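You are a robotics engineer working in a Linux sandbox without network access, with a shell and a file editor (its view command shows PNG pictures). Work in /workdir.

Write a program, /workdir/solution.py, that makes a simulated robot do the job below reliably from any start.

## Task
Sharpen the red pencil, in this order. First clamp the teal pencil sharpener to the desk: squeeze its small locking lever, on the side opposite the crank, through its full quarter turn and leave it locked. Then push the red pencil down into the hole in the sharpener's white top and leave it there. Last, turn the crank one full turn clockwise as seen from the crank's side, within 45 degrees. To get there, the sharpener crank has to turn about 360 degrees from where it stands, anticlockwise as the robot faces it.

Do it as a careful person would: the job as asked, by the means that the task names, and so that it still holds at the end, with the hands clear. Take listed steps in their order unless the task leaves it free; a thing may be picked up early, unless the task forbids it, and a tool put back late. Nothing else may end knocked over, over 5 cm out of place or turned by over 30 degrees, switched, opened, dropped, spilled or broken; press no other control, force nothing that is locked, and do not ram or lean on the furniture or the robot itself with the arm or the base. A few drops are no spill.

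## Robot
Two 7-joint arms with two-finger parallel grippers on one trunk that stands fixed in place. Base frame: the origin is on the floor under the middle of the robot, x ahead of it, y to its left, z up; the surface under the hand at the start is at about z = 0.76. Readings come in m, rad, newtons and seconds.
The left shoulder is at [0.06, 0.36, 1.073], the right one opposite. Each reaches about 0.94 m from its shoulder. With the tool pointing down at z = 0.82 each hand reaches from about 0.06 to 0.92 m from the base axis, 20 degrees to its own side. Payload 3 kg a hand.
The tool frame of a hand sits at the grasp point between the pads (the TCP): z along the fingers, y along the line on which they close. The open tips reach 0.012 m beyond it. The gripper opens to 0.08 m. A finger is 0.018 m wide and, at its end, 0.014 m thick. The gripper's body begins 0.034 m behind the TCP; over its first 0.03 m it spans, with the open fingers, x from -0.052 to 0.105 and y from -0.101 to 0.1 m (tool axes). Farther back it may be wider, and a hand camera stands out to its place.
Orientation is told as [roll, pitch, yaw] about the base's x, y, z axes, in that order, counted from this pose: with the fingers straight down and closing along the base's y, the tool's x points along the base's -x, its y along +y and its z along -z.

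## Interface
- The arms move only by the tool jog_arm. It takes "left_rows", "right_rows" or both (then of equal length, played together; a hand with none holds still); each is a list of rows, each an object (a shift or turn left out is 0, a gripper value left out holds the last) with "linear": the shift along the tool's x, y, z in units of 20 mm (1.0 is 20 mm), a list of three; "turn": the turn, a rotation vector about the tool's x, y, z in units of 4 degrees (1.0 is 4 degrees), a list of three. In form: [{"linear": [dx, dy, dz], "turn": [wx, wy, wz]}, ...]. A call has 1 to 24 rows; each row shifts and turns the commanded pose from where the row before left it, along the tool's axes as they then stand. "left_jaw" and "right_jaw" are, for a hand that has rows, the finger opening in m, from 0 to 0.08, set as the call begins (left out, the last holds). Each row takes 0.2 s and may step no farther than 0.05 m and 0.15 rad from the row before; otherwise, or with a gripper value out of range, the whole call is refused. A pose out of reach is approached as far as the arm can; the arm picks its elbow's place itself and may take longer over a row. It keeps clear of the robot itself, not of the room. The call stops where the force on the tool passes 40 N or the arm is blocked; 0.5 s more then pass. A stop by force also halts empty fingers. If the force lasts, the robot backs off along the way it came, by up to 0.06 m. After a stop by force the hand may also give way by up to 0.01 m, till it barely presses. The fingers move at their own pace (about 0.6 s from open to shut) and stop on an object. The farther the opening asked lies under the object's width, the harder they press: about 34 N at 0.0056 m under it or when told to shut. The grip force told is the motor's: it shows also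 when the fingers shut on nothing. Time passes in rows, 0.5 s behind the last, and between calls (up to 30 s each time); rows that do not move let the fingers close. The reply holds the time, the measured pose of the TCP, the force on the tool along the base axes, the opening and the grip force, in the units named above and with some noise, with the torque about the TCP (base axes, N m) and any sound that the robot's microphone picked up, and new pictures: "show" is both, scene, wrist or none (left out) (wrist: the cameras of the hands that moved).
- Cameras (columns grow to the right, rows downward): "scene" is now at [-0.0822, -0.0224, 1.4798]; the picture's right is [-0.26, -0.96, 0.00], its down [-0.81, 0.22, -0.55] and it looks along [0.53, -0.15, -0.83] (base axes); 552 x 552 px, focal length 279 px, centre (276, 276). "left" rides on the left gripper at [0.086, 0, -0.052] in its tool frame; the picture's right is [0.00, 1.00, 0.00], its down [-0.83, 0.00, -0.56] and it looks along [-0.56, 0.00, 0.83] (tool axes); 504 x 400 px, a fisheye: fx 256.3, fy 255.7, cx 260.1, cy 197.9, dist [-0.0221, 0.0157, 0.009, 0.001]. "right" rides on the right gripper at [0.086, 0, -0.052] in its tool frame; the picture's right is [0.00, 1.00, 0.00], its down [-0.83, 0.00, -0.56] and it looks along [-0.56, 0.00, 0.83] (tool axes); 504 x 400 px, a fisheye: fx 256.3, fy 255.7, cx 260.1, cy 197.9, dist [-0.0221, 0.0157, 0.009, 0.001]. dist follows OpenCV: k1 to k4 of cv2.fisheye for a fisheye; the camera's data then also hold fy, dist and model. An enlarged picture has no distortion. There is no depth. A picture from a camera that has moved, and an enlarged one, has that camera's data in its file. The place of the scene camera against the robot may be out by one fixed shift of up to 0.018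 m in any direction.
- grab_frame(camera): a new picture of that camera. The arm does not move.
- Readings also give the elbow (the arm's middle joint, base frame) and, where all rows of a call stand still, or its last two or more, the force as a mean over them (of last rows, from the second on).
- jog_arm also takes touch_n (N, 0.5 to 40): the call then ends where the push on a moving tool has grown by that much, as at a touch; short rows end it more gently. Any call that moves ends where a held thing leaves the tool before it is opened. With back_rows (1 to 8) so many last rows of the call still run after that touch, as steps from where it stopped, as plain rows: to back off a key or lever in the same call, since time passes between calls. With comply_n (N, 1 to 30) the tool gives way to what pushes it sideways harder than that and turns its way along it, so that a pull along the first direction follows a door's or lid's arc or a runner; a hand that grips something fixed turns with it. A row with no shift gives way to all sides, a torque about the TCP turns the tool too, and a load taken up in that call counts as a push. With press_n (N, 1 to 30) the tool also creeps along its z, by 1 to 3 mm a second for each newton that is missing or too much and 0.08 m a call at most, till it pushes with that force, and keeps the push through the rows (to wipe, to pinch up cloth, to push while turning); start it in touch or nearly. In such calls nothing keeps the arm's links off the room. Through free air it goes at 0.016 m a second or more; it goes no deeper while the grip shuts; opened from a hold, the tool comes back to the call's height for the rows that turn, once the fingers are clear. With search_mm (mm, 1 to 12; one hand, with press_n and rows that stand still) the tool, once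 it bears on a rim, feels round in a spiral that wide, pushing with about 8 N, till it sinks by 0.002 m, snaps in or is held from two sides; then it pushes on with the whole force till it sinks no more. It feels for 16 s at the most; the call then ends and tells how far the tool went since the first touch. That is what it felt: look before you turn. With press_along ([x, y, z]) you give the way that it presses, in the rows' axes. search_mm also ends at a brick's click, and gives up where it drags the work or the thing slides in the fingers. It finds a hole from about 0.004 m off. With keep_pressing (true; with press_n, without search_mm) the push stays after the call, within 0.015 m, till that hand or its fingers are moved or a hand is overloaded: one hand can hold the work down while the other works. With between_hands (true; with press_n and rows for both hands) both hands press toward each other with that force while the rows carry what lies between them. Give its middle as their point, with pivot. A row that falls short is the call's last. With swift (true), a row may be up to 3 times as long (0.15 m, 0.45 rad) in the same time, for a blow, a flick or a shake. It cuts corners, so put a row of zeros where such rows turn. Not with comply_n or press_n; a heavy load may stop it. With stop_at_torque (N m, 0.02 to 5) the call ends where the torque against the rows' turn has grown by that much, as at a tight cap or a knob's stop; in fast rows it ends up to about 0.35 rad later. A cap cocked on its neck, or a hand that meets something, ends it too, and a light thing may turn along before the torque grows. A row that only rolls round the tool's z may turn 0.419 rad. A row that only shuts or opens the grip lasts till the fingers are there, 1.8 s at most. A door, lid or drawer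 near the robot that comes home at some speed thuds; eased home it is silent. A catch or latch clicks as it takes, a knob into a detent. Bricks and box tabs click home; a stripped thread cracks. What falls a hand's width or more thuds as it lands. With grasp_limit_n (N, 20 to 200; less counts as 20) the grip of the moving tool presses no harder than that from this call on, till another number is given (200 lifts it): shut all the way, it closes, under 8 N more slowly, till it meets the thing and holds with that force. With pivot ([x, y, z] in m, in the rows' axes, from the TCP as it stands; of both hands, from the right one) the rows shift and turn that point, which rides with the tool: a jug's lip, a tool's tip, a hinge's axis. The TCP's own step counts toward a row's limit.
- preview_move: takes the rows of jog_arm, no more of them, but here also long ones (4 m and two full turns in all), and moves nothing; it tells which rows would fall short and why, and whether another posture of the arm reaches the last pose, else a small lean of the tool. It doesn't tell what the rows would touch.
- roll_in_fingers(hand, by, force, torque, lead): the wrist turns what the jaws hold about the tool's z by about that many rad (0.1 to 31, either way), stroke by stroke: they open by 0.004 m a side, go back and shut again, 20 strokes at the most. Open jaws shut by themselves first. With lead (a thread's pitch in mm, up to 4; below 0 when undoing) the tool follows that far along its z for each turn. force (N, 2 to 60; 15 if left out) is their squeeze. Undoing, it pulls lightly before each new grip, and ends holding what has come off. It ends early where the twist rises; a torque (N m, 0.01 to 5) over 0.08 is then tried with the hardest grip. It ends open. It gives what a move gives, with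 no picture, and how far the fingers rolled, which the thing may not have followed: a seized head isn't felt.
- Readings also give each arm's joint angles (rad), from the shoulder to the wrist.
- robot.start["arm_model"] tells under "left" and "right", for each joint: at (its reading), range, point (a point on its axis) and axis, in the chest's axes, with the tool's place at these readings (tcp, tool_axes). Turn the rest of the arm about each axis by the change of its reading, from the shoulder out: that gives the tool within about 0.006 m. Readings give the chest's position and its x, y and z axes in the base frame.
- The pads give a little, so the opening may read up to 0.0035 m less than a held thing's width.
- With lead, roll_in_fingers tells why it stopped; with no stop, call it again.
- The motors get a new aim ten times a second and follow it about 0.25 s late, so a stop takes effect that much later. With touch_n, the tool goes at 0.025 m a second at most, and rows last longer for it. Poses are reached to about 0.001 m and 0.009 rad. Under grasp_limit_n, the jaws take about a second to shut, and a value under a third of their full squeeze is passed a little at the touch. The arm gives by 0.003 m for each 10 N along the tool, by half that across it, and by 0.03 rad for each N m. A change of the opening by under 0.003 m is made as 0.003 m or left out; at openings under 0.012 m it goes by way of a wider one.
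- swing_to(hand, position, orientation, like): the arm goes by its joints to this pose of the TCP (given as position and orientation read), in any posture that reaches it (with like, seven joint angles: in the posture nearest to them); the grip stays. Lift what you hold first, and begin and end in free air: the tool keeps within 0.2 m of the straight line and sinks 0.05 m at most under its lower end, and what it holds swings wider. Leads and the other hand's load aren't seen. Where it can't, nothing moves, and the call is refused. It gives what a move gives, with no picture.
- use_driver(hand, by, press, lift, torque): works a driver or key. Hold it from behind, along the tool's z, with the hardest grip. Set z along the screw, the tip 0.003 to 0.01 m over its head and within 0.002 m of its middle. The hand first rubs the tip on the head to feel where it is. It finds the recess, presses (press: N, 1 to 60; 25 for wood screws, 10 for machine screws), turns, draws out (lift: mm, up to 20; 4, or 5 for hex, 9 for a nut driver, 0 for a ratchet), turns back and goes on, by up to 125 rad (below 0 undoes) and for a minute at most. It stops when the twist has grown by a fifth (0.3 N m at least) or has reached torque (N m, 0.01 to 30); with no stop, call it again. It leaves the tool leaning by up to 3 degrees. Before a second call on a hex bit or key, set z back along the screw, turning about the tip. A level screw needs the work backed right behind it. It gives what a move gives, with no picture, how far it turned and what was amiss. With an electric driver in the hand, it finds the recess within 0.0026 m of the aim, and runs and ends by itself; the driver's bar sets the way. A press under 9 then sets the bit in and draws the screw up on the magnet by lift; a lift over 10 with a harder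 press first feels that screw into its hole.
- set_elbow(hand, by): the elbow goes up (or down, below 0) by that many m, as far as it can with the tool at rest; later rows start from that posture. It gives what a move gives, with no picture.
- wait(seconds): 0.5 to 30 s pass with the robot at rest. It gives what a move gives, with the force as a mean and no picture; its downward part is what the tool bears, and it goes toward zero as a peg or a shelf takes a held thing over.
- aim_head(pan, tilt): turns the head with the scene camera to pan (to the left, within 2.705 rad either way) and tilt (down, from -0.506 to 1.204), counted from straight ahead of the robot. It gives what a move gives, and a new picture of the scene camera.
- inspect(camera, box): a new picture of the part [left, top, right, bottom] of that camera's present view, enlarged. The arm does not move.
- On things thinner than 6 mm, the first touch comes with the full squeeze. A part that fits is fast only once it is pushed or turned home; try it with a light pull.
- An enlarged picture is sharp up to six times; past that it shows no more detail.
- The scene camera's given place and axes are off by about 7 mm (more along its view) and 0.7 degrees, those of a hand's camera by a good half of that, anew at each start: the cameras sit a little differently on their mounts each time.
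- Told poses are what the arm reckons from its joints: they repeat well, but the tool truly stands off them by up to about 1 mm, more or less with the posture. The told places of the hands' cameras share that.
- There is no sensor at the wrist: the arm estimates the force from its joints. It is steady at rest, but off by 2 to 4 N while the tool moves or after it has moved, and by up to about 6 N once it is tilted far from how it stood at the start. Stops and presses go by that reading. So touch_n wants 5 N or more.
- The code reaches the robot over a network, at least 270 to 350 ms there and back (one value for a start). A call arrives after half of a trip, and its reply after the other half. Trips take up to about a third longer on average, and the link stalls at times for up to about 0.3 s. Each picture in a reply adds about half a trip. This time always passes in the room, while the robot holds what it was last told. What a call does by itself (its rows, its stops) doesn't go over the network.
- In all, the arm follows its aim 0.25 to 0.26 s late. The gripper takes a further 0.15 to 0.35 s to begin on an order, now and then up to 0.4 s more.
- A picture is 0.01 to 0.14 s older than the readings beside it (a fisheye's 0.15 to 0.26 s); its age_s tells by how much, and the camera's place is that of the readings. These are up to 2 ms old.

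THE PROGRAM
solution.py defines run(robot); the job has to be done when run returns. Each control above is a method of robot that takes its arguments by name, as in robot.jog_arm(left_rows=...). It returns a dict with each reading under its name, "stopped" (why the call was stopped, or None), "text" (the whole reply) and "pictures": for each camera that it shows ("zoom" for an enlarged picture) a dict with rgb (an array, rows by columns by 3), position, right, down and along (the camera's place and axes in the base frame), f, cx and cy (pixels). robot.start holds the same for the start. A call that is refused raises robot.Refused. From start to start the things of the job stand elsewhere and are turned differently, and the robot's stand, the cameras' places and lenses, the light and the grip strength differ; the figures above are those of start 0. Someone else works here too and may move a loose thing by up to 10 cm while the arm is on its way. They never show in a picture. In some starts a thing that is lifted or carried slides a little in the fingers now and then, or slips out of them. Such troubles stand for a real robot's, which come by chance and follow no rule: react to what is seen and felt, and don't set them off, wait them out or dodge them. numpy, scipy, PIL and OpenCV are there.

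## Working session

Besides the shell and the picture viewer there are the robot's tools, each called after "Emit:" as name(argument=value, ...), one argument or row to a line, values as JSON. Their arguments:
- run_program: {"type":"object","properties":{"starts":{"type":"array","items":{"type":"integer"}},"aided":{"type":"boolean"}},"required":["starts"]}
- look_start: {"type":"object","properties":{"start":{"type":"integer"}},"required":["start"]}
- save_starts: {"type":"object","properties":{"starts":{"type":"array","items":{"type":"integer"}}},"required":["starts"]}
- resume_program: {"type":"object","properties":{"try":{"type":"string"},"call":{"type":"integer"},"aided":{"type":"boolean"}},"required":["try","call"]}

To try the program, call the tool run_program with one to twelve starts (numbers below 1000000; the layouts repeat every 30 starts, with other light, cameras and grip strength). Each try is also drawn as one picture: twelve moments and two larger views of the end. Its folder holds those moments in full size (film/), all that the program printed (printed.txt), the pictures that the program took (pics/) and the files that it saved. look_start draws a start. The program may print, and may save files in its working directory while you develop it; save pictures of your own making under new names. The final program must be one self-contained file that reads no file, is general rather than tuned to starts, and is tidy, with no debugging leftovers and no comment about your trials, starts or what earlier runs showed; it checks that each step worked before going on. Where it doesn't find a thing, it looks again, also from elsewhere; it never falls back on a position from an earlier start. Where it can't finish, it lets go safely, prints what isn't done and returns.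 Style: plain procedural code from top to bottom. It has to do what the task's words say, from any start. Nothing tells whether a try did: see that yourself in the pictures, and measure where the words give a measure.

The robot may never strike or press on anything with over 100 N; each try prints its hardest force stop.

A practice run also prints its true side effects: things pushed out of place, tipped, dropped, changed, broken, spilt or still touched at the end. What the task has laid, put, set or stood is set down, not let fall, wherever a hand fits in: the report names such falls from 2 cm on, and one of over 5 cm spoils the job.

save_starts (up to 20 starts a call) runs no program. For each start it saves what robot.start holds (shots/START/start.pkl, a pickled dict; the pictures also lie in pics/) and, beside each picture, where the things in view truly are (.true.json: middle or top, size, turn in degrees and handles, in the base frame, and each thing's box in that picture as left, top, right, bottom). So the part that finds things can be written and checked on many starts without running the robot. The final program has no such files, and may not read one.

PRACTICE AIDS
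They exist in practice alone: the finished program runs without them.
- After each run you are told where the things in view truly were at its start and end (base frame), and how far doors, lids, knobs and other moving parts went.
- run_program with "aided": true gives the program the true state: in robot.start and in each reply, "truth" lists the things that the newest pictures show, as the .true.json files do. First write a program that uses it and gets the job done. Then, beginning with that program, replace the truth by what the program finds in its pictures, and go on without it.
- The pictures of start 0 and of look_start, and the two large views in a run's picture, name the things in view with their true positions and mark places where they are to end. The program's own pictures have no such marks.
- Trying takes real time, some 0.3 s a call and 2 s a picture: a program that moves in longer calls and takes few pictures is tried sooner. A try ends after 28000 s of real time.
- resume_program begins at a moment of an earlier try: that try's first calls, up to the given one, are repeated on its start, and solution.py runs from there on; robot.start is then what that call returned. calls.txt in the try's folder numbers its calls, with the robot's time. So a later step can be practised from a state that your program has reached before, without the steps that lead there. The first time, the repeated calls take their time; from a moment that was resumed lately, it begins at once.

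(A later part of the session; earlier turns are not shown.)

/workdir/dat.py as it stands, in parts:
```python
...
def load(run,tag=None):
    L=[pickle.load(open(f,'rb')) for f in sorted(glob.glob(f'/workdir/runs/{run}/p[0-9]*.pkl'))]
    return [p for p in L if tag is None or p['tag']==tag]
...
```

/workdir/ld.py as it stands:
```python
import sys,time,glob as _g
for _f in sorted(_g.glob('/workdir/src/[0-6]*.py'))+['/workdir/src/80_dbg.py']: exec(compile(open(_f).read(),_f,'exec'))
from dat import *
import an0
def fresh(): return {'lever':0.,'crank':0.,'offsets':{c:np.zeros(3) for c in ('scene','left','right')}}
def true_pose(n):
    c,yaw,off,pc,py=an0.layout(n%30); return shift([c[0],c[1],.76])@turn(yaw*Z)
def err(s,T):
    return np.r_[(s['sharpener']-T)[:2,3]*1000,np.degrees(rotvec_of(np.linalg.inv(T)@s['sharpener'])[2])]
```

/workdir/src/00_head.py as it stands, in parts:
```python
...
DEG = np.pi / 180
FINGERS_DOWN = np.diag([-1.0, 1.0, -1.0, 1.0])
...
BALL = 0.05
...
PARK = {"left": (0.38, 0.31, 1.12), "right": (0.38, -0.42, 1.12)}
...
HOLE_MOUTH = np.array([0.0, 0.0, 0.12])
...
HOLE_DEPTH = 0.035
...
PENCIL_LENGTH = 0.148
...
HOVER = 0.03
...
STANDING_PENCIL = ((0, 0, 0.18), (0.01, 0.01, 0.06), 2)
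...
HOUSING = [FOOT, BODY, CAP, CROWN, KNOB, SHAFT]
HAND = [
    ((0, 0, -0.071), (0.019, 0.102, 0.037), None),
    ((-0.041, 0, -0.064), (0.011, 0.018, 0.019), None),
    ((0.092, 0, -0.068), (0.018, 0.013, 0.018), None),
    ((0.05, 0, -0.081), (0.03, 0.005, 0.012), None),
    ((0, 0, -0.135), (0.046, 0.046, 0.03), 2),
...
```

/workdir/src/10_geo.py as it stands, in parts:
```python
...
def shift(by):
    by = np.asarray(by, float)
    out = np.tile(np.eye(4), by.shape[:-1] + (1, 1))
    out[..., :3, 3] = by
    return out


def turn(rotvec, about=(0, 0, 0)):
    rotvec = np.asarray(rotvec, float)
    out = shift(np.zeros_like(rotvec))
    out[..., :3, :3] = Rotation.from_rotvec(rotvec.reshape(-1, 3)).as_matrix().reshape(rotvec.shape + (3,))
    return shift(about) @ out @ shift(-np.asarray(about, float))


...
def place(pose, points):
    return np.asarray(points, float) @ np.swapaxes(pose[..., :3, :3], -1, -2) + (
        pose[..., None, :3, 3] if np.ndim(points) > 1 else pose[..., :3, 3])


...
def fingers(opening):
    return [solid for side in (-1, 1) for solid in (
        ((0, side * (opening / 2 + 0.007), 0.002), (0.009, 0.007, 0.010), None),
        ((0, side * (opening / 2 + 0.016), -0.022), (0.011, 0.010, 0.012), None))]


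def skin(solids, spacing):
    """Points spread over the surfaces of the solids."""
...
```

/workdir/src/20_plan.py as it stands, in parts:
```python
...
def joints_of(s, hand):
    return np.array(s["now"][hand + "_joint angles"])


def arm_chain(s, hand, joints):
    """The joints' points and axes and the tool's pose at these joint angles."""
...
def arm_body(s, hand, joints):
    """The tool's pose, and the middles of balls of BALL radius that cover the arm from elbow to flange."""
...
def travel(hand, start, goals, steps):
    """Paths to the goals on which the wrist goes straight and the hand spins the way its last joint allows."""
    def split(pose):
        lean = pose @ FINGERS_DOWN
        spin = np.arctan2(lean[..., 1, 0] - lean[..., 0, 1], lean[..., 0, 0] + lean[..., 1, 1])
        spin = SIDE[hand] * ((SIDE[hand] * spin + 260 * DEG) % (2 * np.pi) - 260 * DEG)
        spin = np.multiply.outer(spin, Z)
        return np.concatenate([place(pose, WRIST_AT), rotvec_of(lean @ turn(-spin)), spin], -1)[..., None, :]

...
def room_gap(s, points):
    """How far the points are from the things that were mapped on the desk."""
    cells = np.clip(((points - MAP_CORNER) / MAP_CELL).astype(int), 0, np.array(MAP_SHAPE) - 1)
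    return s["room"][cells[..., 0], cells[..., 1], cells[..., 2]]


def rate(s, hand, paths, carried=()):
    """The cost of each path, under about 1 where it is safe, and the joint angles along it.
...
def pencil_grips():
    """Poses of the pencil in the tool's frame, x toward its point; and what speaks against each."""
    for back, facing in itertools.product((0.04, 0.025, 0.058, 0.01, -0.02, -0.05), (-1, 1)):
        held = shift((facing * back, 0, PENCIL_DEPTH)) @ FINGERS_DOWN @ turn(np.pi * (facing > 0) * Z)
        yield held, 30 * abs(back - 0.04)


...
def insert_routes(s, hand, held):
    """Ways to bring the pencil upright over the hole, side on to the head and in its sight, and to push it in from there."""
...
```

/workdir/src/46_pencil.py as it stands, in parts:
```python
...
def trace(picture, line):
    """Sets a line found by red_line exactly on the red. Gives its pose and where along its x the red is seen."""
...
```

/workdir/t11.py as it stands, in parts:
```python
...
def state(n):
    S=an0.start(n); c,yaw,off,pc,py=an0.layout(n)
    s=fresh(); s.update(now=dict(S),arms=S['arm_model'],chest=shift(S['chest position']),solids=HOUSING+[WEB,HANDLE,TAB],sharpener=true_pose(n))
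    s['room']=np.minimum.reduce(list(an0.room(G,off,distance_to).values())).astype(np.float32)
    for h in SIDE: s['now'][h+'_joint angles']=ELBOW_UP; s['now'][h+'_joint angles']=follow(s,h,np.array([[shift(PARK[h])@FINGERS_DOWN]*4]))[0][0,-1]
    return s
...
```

```bash
cd /workdir && for d in runs/035_*; do echo "== $d"; grep -E "SETBACK|SOUND|swing|stopped|close|^[0-9]+ lever|^[0-9]+ crank|insert|pressed|stands|move " $d/dbg.txt | grep -v "stopped in row.*force on the tool changed" | sed -E 's/np.float64//g' | cut -c1-110 | awk '{printf "%s ; ", $0} END {print ""}'; grep measured $d/dbg.txt | tail -1 | cut -c1-130; done
```

```text
== runs/035_start208
87 lever 0.4811 left 0.1354 z[-0.81  0.3  -0.5 ] yaw55 ; 133 pressed True [-2.6, 3.3, 17.7] [ 0.68  1.6  -0.39] [] ; 165 swing left [ 0.67 -0.83 -0.41  2.61 -0.31  1.32  0.45] ; 183 swing right [ 0.47 -0.87 -0.52  2.6  -0.4   1.37  0.21] ; 223 close left 0 14.420746 [298.18  -0.07] [(135.0, (134.5)), -14.420745849609375] ; 227 close left 50 24.381176 [298.52  -0.17] [(135.0, (134.5)), (135.5, (135.0)), -24.381175994873047] ; 244 SETBACK the pencil is no longer where it was ; 259 stands [ 0.41  1.49 47.9 ] 0.1323 [] ; 271 close left 0 13.258415 [371.91   4.9 ] [(134.5, (134.0)), -13.258415222167969] ; 276 close left 50 20.597738 [372.13   5.19] [(134.5, (134.0)), (135.5, (135.0)), -20.59773826599121] ; 298 insert 0  z[ 1.   -0.09 -0.  ] yaw70 ; 326 stands [ 0.08 -1.28 -2.56] 0.1134 [] ; 326 crank right False 0.005571  ; 481 swing right [ 0.36 -0.83 -0.44  2.61 -0.33  1.32  0.13] ; 483 stands [ 0.01 -0.09 -2.52] 0.1073 [] ; 
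483 measured [636.26  43.26] err  lever 90.05 crank 360.2 q [0.85 0.83 0.84 0.8  0.79 0.8 ] [] [-1.8   2.53 -0.64 -1.7  -5.51 -0.8
== runs/035_start211
74 swing left [ 0.67 -0.83 -0.42  2.61 -0.32  1.32  0.46] ; 88 move left 0.7222 z[-0.26 -0.   -0.97] yaw-169 ; 174 lever 2.198 left 0.008281 z[-0.47 -0.17 -0.87] yaw48 ; 219 pressed True [-0.6, 0.6, 16.7] [ 2.09 -0.35 -0.28] [] ; 251 swing left [ 1.   -0.98 -0.65  2.58 -0.53  1.44  0.67] ; 266 swing right [ 0.37 -0.83 -0.45  2.6  -0.34  1.34  0.14] ; 306 close right 0 52.046913 [ 415.22 -287.52] [(132.0, (131.5)), -52.046913146972656] ; 322 SETBACK the pencil is no longer where it was ; 339 stands [15.22 57.56 45.15] 0.0806 [] ; 346 stands [-36.86  21.06  56.2 ] 0.1375 [] ; 350 close right 0 54.362984 [ 360.28 -325.85] [(131.5, (131.0)), -54.36298370361328] ; 380 insert 0.5087 lim0.4 z[ 0.03 -1.   -0.  ] yaw120 ; 409 stands [ 0.02  0.14 -1.5 ] 0.1143 [] ; 409 crank right False 0.007674  ; 563 stands [ 0.07  0.5  -1.42] 0.1092 [] ; 
563 measured [ 609.33 -101.59] err  lever 88.53 crank 350.1 q [0.74 0.79 0.77 0.73 0.73 0.77] [] [ 0.83  6.75  0.48 -3.19 -2.41 -1
== runs/035_start212
92 swing right [ 0.27 -0.8  -0.37  2.61 -0.27  1.31  0.07] ; 94 lever 0.6051 right 0.009564 z[-0.81 -0.3  -0.5 ] yaw-77 ; 141 pressed True [-8.5, -3.3, 18.5] [-0.16 -0.48  1.26] [] ; 187 swing right [ 0.36 -0.83 -0.45  2.6  -0.33  1.33  0.14] ; 227 close right 0 60.687737 [ 329.45 -180.42] [(135.0, (134.5)), 60.68773651123047] ; 255 insert 0  z[-0.97  0.23 -0.  ] yaw70 ; 287 stands [ 0.15 -1.19 -2.99] 0.1174 [] ; 287 crank left True 0  ; 444 swing right [ 0.34 -0.83 -0.43  2.61 -0.32  1.33  0.12] ; 446 stands [-0.09  0.69 -2.97] 0.1078 [] ; 
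446 measured [637.04  89.58] err  lever 88.64 crank 349.6 q [0.62 0.63 0.79 0.81 0.84 0.82] [] [-0.74 -3.92 -0.57 -1.69 -4.87 -1.1
== runs/035_start213
89 swing right [ 0.24 -0.81 -0.35  2.62 -0.26  1.3   0.06] ; 91 lever 0.5678 right 0.0002581 z[-0.81 -0.3  -0.5 ] yaw-115 ; 141 pressed True [-7.5, 2.0, 18.0] [-0.55  0.12 -0.74] [] ; 173 swing left [ 0.92 -0.94 -0.6   2.6  -0.48  1.4   0.62] ; 190 swing right [ 0.27 -0.8  -0.37  2.6  -0.27  1.31  0.07] ; 230 close left 0 38.59777 [390.48  53.08] [(128.0, (127.5)), -38.59777069091797] ; 252 insert 3.056  z[-0.9  -0.43 -0.  ] yaw-110 ; 280 swing left [-0.53 -0.91  0.55  2.61  0.43  1.38 -0.26] ; 282 stands [-0.01 -0.62 -3.08] 0.1154 [] ; 282 crank left False 0  ; 410 swing left [-0.3  -0.81  0.37  2.62  0.27  1.31 -0.11] ; 439 swing right [ 0.29 -0.81 -0.39  2.6  -0.29  1.32  0.08] ; 440 stands [ 0.01  0.31 -4.14] 0.1069 [] ; 
440 measured [658.79 -13.88] err  lever 91.32 crank 356 q [0.76 0.78 0.79 0.86 0.85 0.88] [] [-1.08  1.21 -0.36  3.29 -1.82  2.5 ]
== runs/035_start215
89 swing right [ 0.31 -0.81 -0.41  2.6  -0.29  1.32  0.1 ] ; 91 lever 0.6059 left 0.07896 z[-0.81 -0.3  -0.5 ] yaw54 ; 139 pressed True [-1.9, 2.5, 20.3] [ 1.72  0.8  -0.38] [] ; 170 swing left [ 0.63 -0.82 -0.39  2.61 -0.29  1.32  0.43] ; 224 close left 0 47.682266 [283.56  -1.37] [(134.0, (133.5)), 47.68226623535156] ; 250 insert 0.006638  z[ 0.81  0.58 -0.  ] yaw-110 ; 276 swing left [-0.29 -0.81  0.37  2.6   0.27  1.32 -0.1 ] ; 278 stands [-0.01  0.45 -1.53] 0.1168 [] ; 278 crank right False 0.0004767  ; 435 stands [ 0.   -0.03 -1.52] 0.1218 [] ; 
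435 measured [609.12  11.63] err  lever 88.66 crank 348.8 q [0.82 0.83 0.84 0.81 0.75 0.8 ] [] [ 0.97 -2.1   0.67 -0.31  0.96  0.0
== runs/035_start216
89 swing right [ 0.38 -0.84 -0.46  2.6  -0.35  1.34  0.14] ; 91 move left 0.7222 z[ 0.26 -0.   -0.97] yaw-154 ; 162 swing left [ 0.93 -0.93 -0.6   2.59 -0.48  1.41  0.63] ; 179 swing right [ 0.32 -0.82 -0.41  2.61 -0.3   1.32  0.11] ; 181 lever 0.9839 right 0 z[-0.81 -0.3  -0.5 ] yaw-117 ; 224 pressed True [-5.9, -0.8, 15.9] [ 0.07 -0.4   0.91] [] ; 270 swing right [ 0.26 -0.8  -0.37  2.61 -0.27  1.31  0.06] ; 308 close left 0 42.2032 [378.7   44.58] [(126.5, (126.0)), 42.20320129394531] ; 333 insert 0  z[ 0.69  0.73 -0.  ] yaw-90 ; 363 stands [-0.04  0.92 -0.14] 0.1169 [] ; 363 crank left False 0  ; 517 stands [ 0.03 -0.54 -0.09] 0.1224 [] ; 
517 measured [654.43  33.7 ] err  lever 89.9 crank 361.8 q [0.71 0.73 0.73 0.84 0.83 0.88] [] [ 3.83  3.1   3.08  0.63 -3.4   0.48
== runs/035_start217
93 swing right [ 0.27 -0.81 -0.37  2.61 -0.27  1.31  0.08] ; 95 lever 0.8024 left 0.05933 z[-0.66 -0.56 -0.5 ] yaw65 ; 145 pressed True [-1.9, -1.3, 17.0] [ 1.79 -1.53 -0.98] [] ; 191 swing right [ 0.26 -0.8  -0.36  2.61 -0.27  1.31  0.07] ; 232 close right 0 35.1016 [ 376.12 -272.27] [(133.5, (133.0)), -35.101600646972656] ; 257 insert 0  z[ 0.71  0.71 -0.  ] yaw70 ; 286 stands [ 0.13 -1.46  0.33] 0.1107 [] ; 286 crank right False 0.002089  ; 415 swing right [-0.75 -0.84  0.45  2.6   0.35  1.34 -0.52] ; 445 swing right [ 0.29 -0.82 -0.39  2.61 -0.29  1.31  0.1 ] ; 447 stands [ 0.04 -0.46 -0.41] 0.1092 [] ; 
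447 measured [593.14  57.3 ] err  lever 88.76 crank 348.4 q [0.64 0.7  0.69 0.78 0.78 0.72] [] [ 1.67 -1.74  0.88  0.95 -1.02  0.8
== runs/035_start218
91 move left 0.7222 z[ 0.26  0.   -0.97] yaw-81 ; 160 swing left [ 0.71 -0.85 -0.45  2.61 -0.34  1.33  0.48] ; 177 swing right [ 0.46 -0.87 -0.52  2.59 -0.4   1.36  0.2 ] ; 179 lever 0.3255 left 0.004446 z[-0.81 -0.3  -0.5 ] yaw95 ; 220 pressed True [0.0, 1.8, 15.1] [ 1.77 -0.11  0.12] [] ; 267 swing right [ 0.25 -0.79 -0.36  2.6  -0.26  1.31  0.07] ; 307 close left 0 12.089125 [379.85 -26.32] [(129.5, (129.0)), -12.08912467956543] ; 311 close left 50 24.078468 [380.15 -25.63] [(129.5, (129.0)), (130.0, (129.5)), -24.078468322753906] ; 338 insert 0  z[ 1.   -0.08 -0.  ] yaw-110 ; 365 stands [-0.01 -0.55 -2.79] 0.1111 [] ; 365 crank right False 0.0009244  ; 493 swing right [-0.75 -0.83  0.45  2.6   0.34  1.34 -0.52] ; 508 swing left [ 0.65 -0.82 -0.41  2.61 -0.29  1.32  0.45] ; 524 stands [-0.   -0.22 -3.11] 0.1111 [] ; 
524 measured [597.4 -14. ] err  lever 90.02 crank 364.1 q [0.76 0.76 0.74 0.84 0.84 0.83] [] [ 2.65 -0.68  2.43 -0.48  1.61  1.03]
== runs/035_start219
84 swing right [ 0.43 -0.85 -0.49  2.6  -0.37  1.35  0.17] ; 86 lever 1.729 left 0.03779 z[-0.66 -0.56 -0.5 ] yaw60 ; 138 pressed True [-5.1, -0.5, 19.5] [ 0.95  0.25 -2.54] [] ; 171 swing left [ 0.81 -0.88 -0.52  2.6  -0.4   1.36  0.54] ; 188 swing right [ 0.26 -0.81 -0.36  2.61 -0.26  1.32  0.08] ; 226 close right 0 38.85328 [264.64 -80.53] [(133.5, (133.0)), -38.85327911376953] ; 252 insert 0  z[ 0.65  0.76 -0.  ] yaw70 ; 252 SOUND heard: thud ; 255 stopped left stopped in row 11 (left hand): the held thing left the tool; the commanded pose is now the me ; 255 SETBACK the left arm was stopped on its way: stopped in row 11 (left hand): the held thing left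 the tool;  ; 260 stands [  2.87 -47.15 141.57] 0.06868 [] ; 267 stands [ 6.3  22.48 38.01] 0.08025 [] ; 280 close right 0 17.145718 [386.98 -82.64] [(134.5, (134.0)), -17.14571762084961] ; 305 insert 0  z[ 0.65  0.76 -0.  ] yaw70 ; 332 swing left [-0.31 -0.81  0.38  2.61  0.28  1.32 -0.12] ; 334 stands [ 0.08 -1.32 -2.99] 0.1113 [] ; 334 crank right False 0.002922  ; 459 swing right [-0.65 -0.8   0.37  2.6   0.28  1.32 -0.46] ; 488 swing right [ 0.31 -0.82 -0.41  2.6  -0.3   1.32  0.1 ] ; 489 stands [-0.02  0.32 -3.02] 0.1084 [] ; 
489 measured [635.61  42.32] err  lever 87.99 crank 340.5 q [0.65 0.67 0.71 0.85 0.84 0.82] [] [ 2.74  5.01  1.97 -0.26  0.93  0.0
== runs/035_start220
90 swing right [ 0.35 -0.83 -0.44  2.61 -0.33  1.33  0.12] ; 92 lever 0.3573 left 0.009295 z[-0.81  0.3  -0.5 ] yaw70 ; 139 pressed True [-3.7, 3.3, 18.1] [ 1.05  1.85 -0.79] [] ; 172 swing left [ 0.76 -0.85 -0.48  2.59 -0.36  1.35  0.5 ] ; 191 swing right [ 0.3  -0.82 -0.39  2.61 -0.29  1.31  0.1 ] ; 231 close right 0 22.281483 [481.67 -75.02] [(131.5, (131.0)), -22.281482696533203] ; 255 insert 0  z[ 0.94 -0.35 -0.  ] yaw70 ; 284 swing left [-0.4  -0.84  0.45  2.61  0.34  1.33 -0.18] ; 286 stands [ 0.11 -1.02 -2.2 ] 0.1161 [] ; 286 crank right False 0.008459  ; 419 swing right [-0.75 -0.85  0.45  2.61  0.35  1.33 -0.53] ; 450 swing right [ 0.37 -0.84 -0.45  2.61 -0.33  1.34  0.14] ; 452 stands [ 0.09 -0.87 -2.08] 0.1126 [] ; 
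452 measured [683.53  78.9 ] err  lever 90.06 crank 359.9 q [0.85 0.83 0.8  0.73 0.72 0.73] [] [ 2.5   2.24  1.23  1.57 -2.14  1.7
== runs/035_start228
87 swing right [ 0.26 -0.8  -0.36  2.6  -0.27  1.31  0.06] ; 88 lever 0.4289 left 0.07152 z[-0.81  0.3  -0.5 ] yaw93 ; 136 pressed True [-1.2, 3.8, 19.1] [ 0.9   2.18 -0.59] [] ; 168 swing left [ 0.78 -0.88 -0.5   2.61 -0.39  1.35  0.54] ; 186 swing right [ 0.3  -0.8  -0.39  2.6  -0.29  1.32  0.1 ] ; 225 close right 0 35.20688 [ 298.45 -108.38] [(135.5, (135.0)), -35.206878662109375] ; 250 insert 0  z[ 0.73 -0.68 -0.  ] yaw70 ; 280 stands [-0.01 -0.77 -3.73] 0.1056 [] ; 280 crank right True 0.01623  ; 435 swing right [ 0.36 -0.83 -0.44  2.61 -0.33  1.32  0.14] ; 438 stands [ 0.01  1.07 -3.52] 0.1096 [] ; 
438 measured [639.66  -5.5 ] err  lever 90.11 crank 365.9 q [0.67 0.59 0.52 0.77 0.76 0.73] [] [ 4.97  0.23  3.51 -4.16 -1.97 -2.2
== runs/035_start234
86 swing right [ 0.27 -0.8  -0.37  2.6  -0.26  1.31  0.07] ; 88 lever 0.6362 right 0.01202 z[-0.66 -0.24 -0.71] yaw-44 ; 141 pressed True [0.0, -0.7, 17.1] [ 3.81 -3.54 -5.68] [] ; 185 swing right [ 0.29 -0.8  -0.39  2.6  -0.29  1.32  0.08] ; 221 close right 0 34.40798 [374.29 -83.56] [(134.5, (134.0)), -34.407981872558594] ; 246 insert 0  z[-0.68  0.74 -0.  ] yaw70 ; 276 stands [-0.    0.6  -2.08] 0.1158 [] ; 276 crank left False 0.001108  ; 402 swing left [ 2.35  1.04 -2.44  2.57  0.59  1.5  -0.43] ; 436 swing right [ 0.31 -0.81 -0.4   2.6  -0.3   1.33  0.1 ] ; 437 stands [-0.    0.89 -2.08] 0.1158 [] ; 
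437 measured [637.33   2.38] err  lever 87.67 crank 350.7 q [0.78 0.77 0.82 0.88 0.83 0.83] [] [-2.04  0.24 -1.2   3.88 -1.05  2.7
```

```bash
cd /workdir && grep -vE "stroke|park|nudged" runs/035_start213/dbg.txt | sed -n '/guess/,/crank/p' | cut -c1-170; echo; cut -c1-190 runs/035_start234/dbg.txt | sed -n '/lever 0.6/,/pressed/p;/crank left/,/swing left/p'
```

```text
225 guess scene [401.5   65.25]
230 close left 0 38.59777 [390.48  53.08] [(128.0, np.float64(127.5)), -38.59777069091797]
234 pick left -0.04 0.0334  | 0 
234 pick right -0.04 0.06699  | 0.05 
234 pick left 0.04 0.03045  | 0 
234 pick right 0.04 0.06713  | 0.00682 
240 arrived left [ 0.11  0.15  0.54  2.51 -0.16  0.5   1.2 ] off 0.01744 [-0.13 -0.7  -0.4 ]
240 hover [392.07  52.11] [(127.0, np.float64(126.5)), -36.10916519165039]
243 hover [391.57  52.01] [(124.0, np.float64(123.5)), 1.7425785064697266]
246 down [ 0.27  0.29 -0.1 ]
250 picked 0.0067
252 insert 3.056  z[-0.9  -0.43 -0.  ] yaw-110
261 arrived left [-0.32  0.91  0.79  1.53  1.02  1.3  -2.15] off 0.05464 [-0.18  0.32  0.4 ]
261 over hole scene 0.8459977 [-1.9  11.86 -2.32] 93 132.5
261 held scene [657.7  -14.81 980.92   0.55] model [658.17 -13.54 984.43   0.22]
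263 over hole scene 0.84829915 [-1.83 11.87 -2.25] 91.5 133
263 held scene [658.93 -13.95 964.31   0.07] model [658.68 -14.61 964.2    0.11]
268 stopped left stopped in row 14 (left hand): the force on the tool changed by as much as was asked; the commanded pose now lies on the row's line, as far along as the 
268 in 0.03659 [-0.6, -0.6, 1.4] []
270 in 0.03679 [0.2, 0.2, 12.0] []
280 swing left [-0.53 -0.91  0.55  2.61  0.43  1.38 -0.26]
282 over hole scene 0.8266239 [-1.91 11.88 -2.34] 119 118.5
282 stands [-0.01 -0.62 -3.08] 0.1154 []
282 crank left False 0 

88 lever 0.6362 right 0.01202 z[-0.66 -0.24 -0.71] yaw-44
105 arrived left [ 0.74  0.43 -0.09  1.95  1.73  0.1  -1.78] off 0.02856 [-0.79  0.21  1.05]
105 stayed 0.6017464 [-1.48  1.8  -2.22]
108 stayed 0.5556314 [-1.37  1.08 -2.21]
110 push 0.6556 deskB0.3 z[ 0.76 -0.2  -0.62] yaw-79 [0.16 0.66 0.12 1.82 1.1  0.98 0.84]
116 arrived right [0.14 0.66 0.14 1.81 1.09 0.97 0.84] off 0.01206 [ 0.06  0.1  -0.39]
116 stayed 0.8459859 [-1.08  0.23  0.14]
119 free [3.0, 0.3, 1.2] [-0.9  -0.44]
122 holding 0.004795 [7.8, 0.1, 29.1] []
127 pushed 0.5 [-5.1, -4.5, 11.2] [ 1.11 -3.84  4.52] [10.2, 0.1, 28.3]
127 press 10.7 4.52
128 press 11.7 3.62
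129 press 11.6 3.12
130 press 12.4 2.82
131 press 12.5 2.22
132 press 13 0.62
133 press 13.4 -0.38
134 press 12.9 -1.78
135 press 13 -1.98
136 press 13.1 -3.28
137 press 13 -3.98
138 press 13.3 -4.38
139 press 13.5 -5.48
140 press 14.9 -5.58
141 press 16.6 -5.68
141 pressed True [0.0, -0.7, 17.1] [ 3.81 -3.54 -5.68] []
276 crank left False 0.001108 
284 arrived left [ 0.86  0.38 -0.41  2.12  0.73  0.57 -1.19] off 0.01439 [-0.22 -0.65  0.34]
292 stroke z[-0.29  0.06 -0.95] yaw-63 0.001955  0.0132 0.0133 [5.0, 1.9, 5.3] []
301 stroke z[-0.29 -0.07 -0.95] yaw-63 0.003274  0.0132 0.0133 [1.2, 4.9, 4.1] []
311 stroke z[-0.17 -0.01 -0.98] yaw-63 0.1382  0.0131 0.0131 [0.5, 0.2, 3.9] []
320 stroke z[-0.17 -0.01 -0.98] yaw-63 0.1707  0.0131 0.0131 [-2.1, -1.5, 2.2] []
330 stroke z[-0.41  0.17 -0.9 ] yaw-63 0.2231  0.0134 0.0134 [-2.0, -3.0, 3.3] []
338 stroke z[-0.41  0.06 -0.91] yaw-63 0.07667  0.0134 0.0134 [-2.9, -0.3, 1.1] []
346 stroke z[-0.41  0.06 -0.91] yaw-63 0.04023  0.0134 0.0133 [-3.0, 0.0, 2.4] []
355 stroke z[-0.41  0.17 -0.9 ] yaw-63 0.07469  0.0133 0.0132 [1.7, -2.2, 0.6] []
364 stroke z[-0.41  0.23 -0.88] yaw-63 0.1317  0.0133 0.0132 [1.2, 0.3, 0.0] []
374 stroke z[-0.29 -0.01 -0.96] yaw-63 0.08189  0.0133 0.0133 [3.0, 1.9, 2.6] []
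382 stroke z[-0.17 -0.33 -0.93] yaw-63 0.1055  0.0132 0.0132 [3.4, 3.8, 0.3] []
391 stroke z[-0.29 -0.42 -0.86] yaw-63 0.08991  0.0132 0.0132 [4.4, 2.9, 7.4] []
397 park left [ 3.59  3.65  3.52 39.91  4.8 ]
402 swing left [ 2.35  1.04 -2.44  2.57  0.59  1.5  -0.43]
```

```bash
cd /workdir && cat tr.py; python tr.py 035_start234 1 390 404 | cut -c1-220; python tr.py 034_start204 1 380 410 | cut -c1-220 | tail -12; grep -h "swing" runs/03[45]_*/dbg.txt | awk '{gsub(/[\[\]]/," "); if ($6>0.9||$6<-0.9) print}'; grep -H " park " runs/03[45]_*/dbg.txt | awk '{gsub(/[\[\]]/," "); m=$4; for(i=5;i<=8;i++) if($i<m) m=$i; if (m>1) print}'
```

```text
import sys
run,side,t0,t1=sys.argv[1],int(sys.argv[2]),float(sys.argv[3]),float(sys.argv[4])
for l in open(f'/workdir/runs/{run}/trace.txt'):
    p=l.split('|')
    if t0<=float(p[0])<=t1: print(p[0],' '.join(p[side].split()).replace(', ',' '),p[3].strip()[:30].replace('None',''))
390.9  [604.6 66.1 869.9] [ 35.8 -14.3 -72.6] F[4.4 2.9 7.4] T[0.21 0.08 -0.06] w0.0132 J[1.302 0.635 -0.672 2.269 0.52 -0.164 -0.894] 
393.0  [604.5 66. 870. ] [ 35.8 -14.3 -72.6] F[0.9 -0.6 0.0] T[0.08 0.22 -0.07] w0.0302 J[1.302 0.635 -0.674 2.269 0.52 -0.164 -0.892] 
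395.0  [577.4 72.3 893.8] [ 35.3 -14.2 -72.5] F[1.8 0.5 2.0] T[-0.16 0.26 -0.23] w0.0302 J[1.457 0.555 -0.799 2.37 0.538 -0.138 -0.899] 
397.4  [541.4 73.7 941.5] [ 35.3 -14.2 -72.5] F[1.6 -1.3 0.5] T[0.03 0.26 -0.1] w0.0302 J[1.852 0.494 -1.148 2.485 0.565 -0.042 -0.892] 
402.3  [ 379.5 309.3 1120.8] [ 0.1 -0.1 0. ] F[0.9 -3.7 3.4] T[0.44 0.21 -0.08] w0.0302 J[2.351 1.044 -2.438 2.574 0.595 1.499 -0.435] 
384.9  [577. 52.8 812.3] [-11.8 -23.4 -59.4] F[-1.3 0.9 0.3] T[0.01 -0.1 0.07] w0.0301 J[-0.134 0.648 0.623 2.157 0.225 0.253 -0.941] 
388.1  [577. 52.7 812.4] [-11.8 -23.4 -59.4] F[-1.7 0.4 -0.3] T[-0.03 -0.12 0.09] w0.0134 J[-0.134 0.646 0.623 2.157 0.225 0.253 -0.941] 
390.8  [587.9 58. 799.1] [ 11.5 -23.6 -69. ] F[-3.3 -2.3 1.6] T[0.16 -0.13 0.01] w0.0134 J[0.274 0.609 0.25 2.238 0.133 -0.131 -0.848] 
392.5  [588.3 58.2 799.3] [ 11.5 -23.6 -69. ] F[0.8 -1.6 0.7] T[0.13 0.01 0.11] w0.0304 J[0.272 0.607 0.251 2.238 0.131 -0.131 -0.85] 
394.1  [587.8 58.6 799.8] [ -4.5 -23.7 -62.5] F[0.2 -0.4 -0.3] T[0.02 0.05 -0.17] w0.0304 J[-0.052 0.658 0.534 2.166 0.148 0.133 -0.906] 
397.2  [588. 58.8 799.7] [ -4.5 -23.8 -62.5] F[-0.1 -0.6 0.0] T[0.03 -0.01 -0.18] w0.0134 J[-0.052 0.658 0.536 2.168 0.148 0.131 -0.908] 
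399.2  [602.3 65.5 792.6] [ 3.8 -23.4 -66. ] F[-3.6 -3.1 0.0] T[0.22 -0.18 0.02] w0.0134 J[0.084 0.654 0.393 2.166 0.101 0.016 -0.878] 
401.1  [604.2 65.7 794.6] [ 4.3 -23.6 -65.7] F[-0.1 -0.4 2.9] T[0.12 0.04 -0.1] w0.0304 J[0.094 0.651 0.386 2.166 0.105 0.007 -0.871] 
402.5  [604.6 66.8 794.7] [ -4.5 -23.9 -62.7] F[-0.2 -1.5 0.7] T[0.23 -0.02 -0.03] w0.0304 J[-0.07 0.691 0.529 2.119 0.129 0.157 -0.923] 
405.6  [604.7 66.9 794.7] [ -4.5 -23.9 -62.7] F[-0.4 -1.3 0.5] T[0.2 0.04 -0.07] w0.0134 J[-0.07 0.691 0.527 2.119 0.129 0.155 -0.923] 
407.7  [619.1 73.7 798.3] [ 3.8 -24. -66.1] F[-4.2 -2.6 -2.3] T[0.1 -0.28 0.11] w0.0134 J[0.037 0.667 0.415 2.131 0.087 0.047 -0.897] 
409.6  [621. 74.6 799.5] [ 3.8 -24. -66.1] F[0.3 0.2 0.3] T[-0.11 0.02 -0.04] w0.0304 J[0.033 0.667 0.417 2.126 0.086 0.052 -0.899] 
466 swing left   2.39  1.01 -2.46  2.57  0.56  1.48 -0.4  
402 swing left   2.35  1.04 -2.44  2.57  0.59  1.5  -0.43 
runs/034_start204/dbg.txt:461 park left    54.2    46.81  123.32 1526.97  855.92 
runs/034_start206/dbg.txt:273 park right     1.25    1.15    4.58 1332.79  514.17 
runs/034_start210/dbg.txt:230 park right      1.19     1.21 11968.91 11240.47   115.3  
runs/035_start234/dbg.txt:397 park left   3.59  3.65  3.52 39.91  4.8  
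```

```bash
cd /workdir && cat > t25.py <<'E'
from t11 import *
s=state(24); home=joints_of(s,'left')
def gaps(J):
    tool,balls=arm_body(s,'left',J)
    pts=place(tool,skin(HAND+fingers(.03),.016))
    return np.c_[tool[:,:3,3],room_gap(s,pts).min(-1),room_gap(s,balls).min(-1)-BALL,J[:,:3]]
print(gaps(np.linspace([2.351,1.044,-2.438,2.574,0.595,1.499,-0.435],home,9)))
J0=np.array([1.852,0.494,-1.148,2.485,0.565,-0.042,-0.892])
s['now']['left_joint angles']=J0; s['solids']=HOUSING+[STANDING_PENCIL]
tool=arm_chain(s,'left',J0)[2]
P=np.array([travel('left',tool,shift(PARK['left'])@FINGERS_DOWN,10),arm_chain(s,'left',np.linspace(J0,home,11)[1:])[2]])
c,J=rate(s,'left',P,fingers(.03)); print(c,s['costs'].T); print(gaps(J[0])); print(gaps(J[1]))
E
python t25.py; python tr.py 034_start204 1 452 470 | cut -c1-220
```

```text
[[ 0.38  0.31  1.12  0.04  0.11  2.35  1.04 -2.44]
 [ 0.38  0.36  1.01 -0.    0.05  2.06  0.82 -2.12]
 [ 0.35  0.37  0.93 -0.03  0.02  1.78  0.59 -1.81]
 [ 0.32  0.35  0.89 -0.02  0.02  1.49  0.37 -1.49]
 [ 0.31  0.32  0.88  0.    0.04  1.2   0.15 -1.18]
 [ 0.33  0.29  0.92  0.03  0.05  0.91 -0.08 -0.86]
 [ 0.36  0.28  0.98  0.04  0.06  0.63 -0.3  -0.55]
 [ 0.38  0.29  1.05  0.04  0.06  0.34 -0.53 -0.23]
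 [ 0.38  0.31  1.12  0.04  0.07  0.05 -0.75  0.09]]
[3.58 0.69] [[0.   0.29 0.   3.3  0.   0.   0.   0.   0.   0.   0.  ]
 [0.   0.   0.   0.43 0.   0.   0.   0.   0.   0.01 0.24]]
[[ 0.53  0.1   0.96  0.17  0.19  2.03  0.44 -1.35]
 [ 0.51  0.12  0.97  0.18  0.17  2.25  0.44 -1.6 ]
 [ 0.5   0.14  0.99  0.19  0.16  2.43  0.49 -1.83]
 [ 0.48  0.17  1.    0.2   0.16  2.54  0.58 -1.99]
 [ 0.46  0.19  1.02  0.16  0.16  2.6   0.68 -2.12]
 [ 0.45  0.22  1.04  0.14  0.17  2.61  0.76 -2.22]
 [ 0.43  0.24  1.06  0.11  0.16  2.6   0.84 -2.31]
 [ 0.41  0.26  1.08  0.08  0.14  2.57  0.89 -2.39]
 [ 0.4   0.29  1.1   0.06  0.12  2.53  0.93 -2.46]
 [ 0.38  0.31  1.12  0.04  0.11  2.48  0.96 -2.52]]
[[ 0.53  0.1   0.91  0.13  0.18  1.7   0.39 -1.04]
 [ 0.51  0.11  0.9   0.12  0.16  1.63  0.31 -1.02]
 [ 0.5   0.12  0.9   0.13  0.14  1.67  0.21 -1.11]
 [ 0.48  0.13  0.93  0.14  0.08  1.83 -0.02 -1.36]
 [ 0.47  0.15  0.96  0.15  0.06  1.62 -0.32 -1.23]
 [ 0.46  0.17  1.    0.15  0.06  1.4  -0.46 -1.05]
 [ 0.45  0.2   1.04  0.12  0.05  1.23 -0.59 -0.91]
 [ 0.43  0.24  1.07  0.08  0.05  1.08 -0.7  -0.77]
 [ 0.41  0.27  1.1   0.06  0.06  0.94 -0.8  -0.65]
 [ 0.38  0.31  1.12  0.04  0.06  0.81 -0.88 -0.52]]
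452.1  [621.6 73.6 863. ] [ 26.4 -9.3 -68.3] F[2.2 -0.7 4.4] T[0.16 -0.36 0.02] w0.0133 J[1.011 0.532 -0.539 2.182 -0.251 0.098 -0.321] 
454.1  [605.7 65.9 871.1] [ 34.5 -8.5 -69.5] F[6.2 1.7 13.4] T[0.09 0.05 -0.04] w0.0131 J[1.34 0.62 -0.84 2.244 -0.307 0.016 -0.155] 
456.4  [605.8 65.9 871.2] [ 34.5 -8.5 -69.5] F[0.6 0.0 1.5] T[0.06 0.12 0.0] w0.03 J[1.34 0.62 -0.84 2.244 -0.307 0.017 -0.155] 
458.4  [580.2 69.6 894.2] [ 34.5 -8.5 -69.9] F[-0.9 -0.3 0.5] T[0.12 -0.01 -0.03] w0.03 J[1.482 0.541 -0.956 2.337 -0.335 0.031 -0.143] 
461.0  [545.4 64.3 943.2] [ 34.5 -8.4 -69.9] F[-0.9 -0.2 0.7] T[0.11 -0.07 -0.02] w0.03 J[1.794 0.41 -1.227 2.424 -0.4 0.14 -0.106] 
465.6  [ 380.1 309.3 1121.7] [0.1 0.2 0.3] F[0.3 -0.2 1.4] T[0.12 -0.11 0.0] w0.03 J[2.388 1.012 -2.459 2.573 0.564 1.482 -0.4] 
```

```bash
cd /workdir && python tr.py 035_start213 1 249 272 | cut -c1-200 && cat > t26.py <<'E'
from t11 import *
head=load('034_start208','hole')[0]['position']
s=state(3); s['lenses']={'scene':{'position':head}}; s['unseen']=[]
L=[l for l in open('runs/035_start213/trace.txt') if 250.5<float(l.split('|')[0])<253][-1]
J=np.array(eval(L.split('|')[1].split('J')[1])); print(J)
s['now']['left_joint angles']=J; hand='left'
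for held,_ in list(pencil_grips())[:2]:
    mouth = place(s["sharpener"], HOLE_MOUTH)
    upright = turn(np.outer(np.arange(0, 360, 10) * DEG, Z)) @ turn(90 * DEG * Y) @ np.linalg.inv(held)
    over = shift(mouth + (PENCIL_LENGTH / 2 + HOVER) * Z) @ upright[:, None]
    pi,jj = rate(s, hand, shift(-(HOVER + HOLE_DEPTH) * Z) @ over, fingers(0.03)); C=s['costs'].copy()
    az=np.degrees(np.arctan2(upright[:,1,2],upright[:,0,2]))
    for k in np.argsort(az):
        if abs(upright[k,0,1])>.7: print(held[0,3],round(az[k]),round(pi[k],1),C[:,k].round(1),jj[k,0])
    c,r,j=insert_routes(s,hand,held); print(c[:4],j[0,-1])
E
python t26.py
```

```text
249.8  [427.9 67.5 802.6] [ 0.3 -0.1 23.6] F[0.5 -1.3 -0.4] T[0.12 -0.03 0.17] w0.0067 J[0.232 0.358 0.38 2.468 -0.386 0.367 1.365] 
251.8  [427.9 68.6 902.8] [-0.3 0. 23.6] F[0.4 -2.2 -1.2] T[0.25 0.06 0.09] w0.0067 J[0.124 0.063 0.541 2.503 -0.054 0.581 1.121] 
257.8  [ 581.9 154.6 1044.4] [-34.8 -89.7 -75. ] F[0.3 -2.0 1.5] T[-0.11 -0.04 0.27] w0.0067 J[-0.714 0.576 0.805 1.955 1.047 1.531 -2.295] 
260.6  [ 661.4 -5. 1024.4] [-147.1 -89.8 36.9] F[0.3 0.1 1.2] T[-0.05 -0.04 0.18] w0.0067 J[-0.323 0.908 0.792 1.531 1.025 1.304 -2.149] 
262.8  [ 662.1 -5.2 1007.8] [ 8.1 -89.6 -118.3] F[-0.1 -0.6 0.4] T[-0.21 0.04 0.32] w0.0067 J[-0.312 0.932 0.778 1.522 1.009 1.297 -2.166] 
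264.5  [ 662. -5.2 1008. ] [ 7.4 -89.6 -117.6] F[-0.3 -0.5 0.5] T[-0.21 0.04 0.36] w0.0067 J[-0.312 0.93 0.78 1.522 1.009 1.297 -2.166] 
268.2  [661.9 -5.2 960.9] [ 2.4 -89.7 -112.6] F[-0.6 -0.6 1.4] T[-0.17 0.0 0.2] w0.0067 J[-0.288 1.012 0.75 1.494 0.981 1.288 -2.213] stopped in row 14 (left hand):
270.2  [662.1 -5.1 960.7] [ 28.9 -89.8 -139.1] F[0.2 0.2 12.0] T[-0.11 0.12 0.05] w0.0067 J[-0.286 1.016 0.75 1.489 0.983 1.29 -2.215] 
[ 0.12  0.06  0.54  2.5  -0.05  0.58  1.12]
-0.04 -130 0.2 [0.  0.  0.2 0.  0.  0.  0.  0.  0.  0.  0. ] [-0.09  1.26  0.67  0.96  0.77  1.74  1.12]
-0.04 -120 0.0 [0. 0. 0. 0. 0. 0. 0. 0. 0. 0. 0.] [-0.2   1.11  0.7   1.28  0.87  1.5   1.01]
-0.04 -110 0.4 [0.  0.  0.  0.  0.  0.  0.  0.  0.  0.  0.4] [-0.3   1.02  0.76  1.5   0.98  1.28  0.92]
-0.04 -100 1.1 [0.  0.  0.  0.  0.  0.  0.  0.  0.  0.  1.1] [-0.4   0.97  0.86  1.67  1.1   1.07  0.82]
-0.04 -90 2.7 [0.  0.  0.  0.1 0.  0.  0.  0.  0.  0.  2.6] [-0.52  1.01  1.03  1.81  1.19  0.81  0.71]
-0.04 -80 874.0 [856.7   1.5   0.    0.6   0.    0.    0.    0.    0.    0.   15.2] [-0.8   1.73  1.5   1.96 -1.12  0.24 -3.65]
-0.04 -70 2792.3 [2789.2    1.5    0.     0.     0.     0.     0.     1.3    0.     0.     0.4] [-0.22  1.07  0.54  1.73 -1.3  -0.58 -2.92]
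-0.04 -60 12774.2 [12772.3     1.5     0.      0.      0.      0.      0.      0.4     0.      0.      0. ] [ 0.7   0.75 -0.53  2.23 -0.62 -0.58 -2.71]
-0.04 -50 10561.7 [10559.4     1.5     0.      0.5     0.      0.      0.      0.3     0.      0.      0. ] [ 1.55  1.73 -1.38  2.28  0.29 -0.58 -1.45]
-0.04 50 0.0 [0. 0. 0. 0. 0. 0. 0. 0. 0. 0. 0.] [ 0.71  0.91  0.25  1.39 -1.61  1.82 -0.84]
-0.04 60 0.0 [0. 0. 0. 0. 0. 0. 0. 0. 0. 0. 0.] [ 0.75  1.06  0.24  1.13 -1.54  1.97 -0.93]
-0.04 70 0.7 [0.  0.  0.7 0.  0.  0.  0.  0.  0.  0.  0. ] [ 0.81  1.3   0.19  0.7  -1.51  2.11 -1.08]
-0.04 80 354.8 [353.7   0.    1.1   0.    0.    0.    0.    0.    0.    0.    0. ] [ 0.84  1.21  0.19  0.58 -1.39  2.25 -0.98]
-0.04 90 3089.2 [3081.5    1.5    2.5    0.     0.     0.     0.     3.7    0.     0.     0. ] [ 1.08  1.73 -0.13  0.24 -1.51  2.53 -1.16]
-0.04 100 5470.6 [5470.     0.     0.6    0.     0.     0.     0.     0.     0.     0.     0. ] [ 1.11  1.2  -0.05  0.75 -0.64  2.25 -0.19]
-0.04 110 18423.9 [18421.4     0.4     2.1     0.      0.      0.      0.      0.      0.      0.      0. ] [ 0.82  1.41 -0.24  0.33 -0.25  2.41 -0.3 ]
-0.04 120 4785.9 [4785.2    0.     0.7    0.     0.     0.     0.     0.     0.     0.     0. ] [ 0.49  1.11  0.46  0.71 -0.35  2.27  0.12]
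-0.04 130 6715.6 [6714.9    0.     0.8    0.     0.     0.     0.     0.     0.     0.     0. ] [ 0.38  1.23  0.42  0.67 -0.15  2.38  0.18]
[0.01 0.37 0.44 1.13] [-0.19  0.97  0.66  1.31  0.97  1.54  1.06]
0.04 -130 3.9 [0.  0.4 0.1 0.2 3.2 0.  0.  0.  0.  0.  0. ] [-0.28  1.5   1.2   0.99  0.26  1.61 -1.84]
0.04 -120 6.5 [0.  0.2 0.  0.3 3.9 0.  0.  0.  0.  0.  2. ] [-0.46  1.46  1.24  1.32  0.28  1.29 -1.87]
0.04 -110 7.3 [0.  0.3 0.  0.4 0.7 0.  0.  0.  0.  0.  5.9] [-0.6   1.49  1.31  1.56  0.26  1.   -1.88]
0.04 -100 10.3 [0.  0.7 0.  0.5 0.  0.  0.  0.  0.  0.  9.2] [-0.7   1.58  1.39  1.75  0.16  0.71 -1.84]
0.04 -90 13.8 [ 0.   1.5  0.   0.6  0.   0.   0.   0.   0.   0.  11.7] [-0.77  1.73  1.45  1.9  -0.05  0.43 -1.73]
0.04 -80 124.4 [110.6   1.5   0.    0.6   0.    0.    0.    0.    0.    0.   11.7] [-0.8   1.73  1.45  2.01 -0.32  0.17 -1.54]
0.04 -70 239.8 [227.    1.5   0.    0.5   0.    0.    0.    0.    0.    0.   10.9] [-0.77  1.73  1.37  2.01 -0.9  -0.07 -1.04]
0.04 -60 142.8 [135.5   1.5   0.    0.1   0.    0.    0.    0.8   0.    0.    5. ] [-0.49  1.35  1.    1.93 -1.03 -0.58 -0.43]
0.04 -50 4159.3 [4157.     1.5    0.     0.     0.     0.     0.     0.8    0.     0.     0. ] [-0.07  0.9   0.48  2.1  -0.6  -0.58 -0.2 ]
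0.04 50 200.7 [199.2   1.5   0.    0.    0.    0.    0.    0.    0.    0.    0. ] [ 0.87  0.9   0.02  1.39 -1.46  1.72  2.08]
0.04 60 68.6 [67.1  1.5  0.   0.   0.   0.   0.   0.   0.   0.   0. ] [ 0.9   1.04 -0.02  1.13 -1.34  1.86  2.08]
0.04 70 2.0 [0.  1.3 0.7 0.  0.  0.  0.  0.  0.  0.  0. ] [ 0.91  1.29 -0.06  0.71 -1.28  2.04  2.05]
0.04 80 231.9 [229.3   1.5   1.1   0.    0.    0.    0.    0.    0.    0.    0. ] [ 0.98  1.21 -0.15  0.58 -1.06  2.12  2.08]
0.04 90 14617.4 [14615.6     0.9     0.9     0.      0.      0.      0.      0.      0.      0.      0. ] [ 1.    1.33 -0.37  0.63 -0.88  2.34  1.99]
0.04 100 5131.9 [5131.1    0.2    0.5    0.1    0.     0.     0.     0.     0.     0.     0. ] [ 0.53  1.2   0.96  0.77 -1.7   2.8  -3.35]
0.04 110 15828.9 [15825.2     1.2     2.4     0.      0.      0.      0.      0.      0.      0.      0. ] [ 0.67  1.47  0.31  0.26 -1.31  3.08 -2.51]
0.04 120 13445.3 [13444.7     0.      0.6     0.      0.      0.      0.      0.      0.      0.      0. ] [ 0.22  1.04  0.92  0.74 -0.82  2.41 -1.9 ]
0.04 130 14139.8 [14138.8     0.      0.8     0.1     0.      0.      0.      0.      0.      0.      0. ] [ 0.26  1.07  1.02  0.66 -0.68  2.4  -1.63]
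[4.89 5.28 8.17 9.36] [-0.26  1.29  1.03  1.04  0.51  1.64 -1.86]
```

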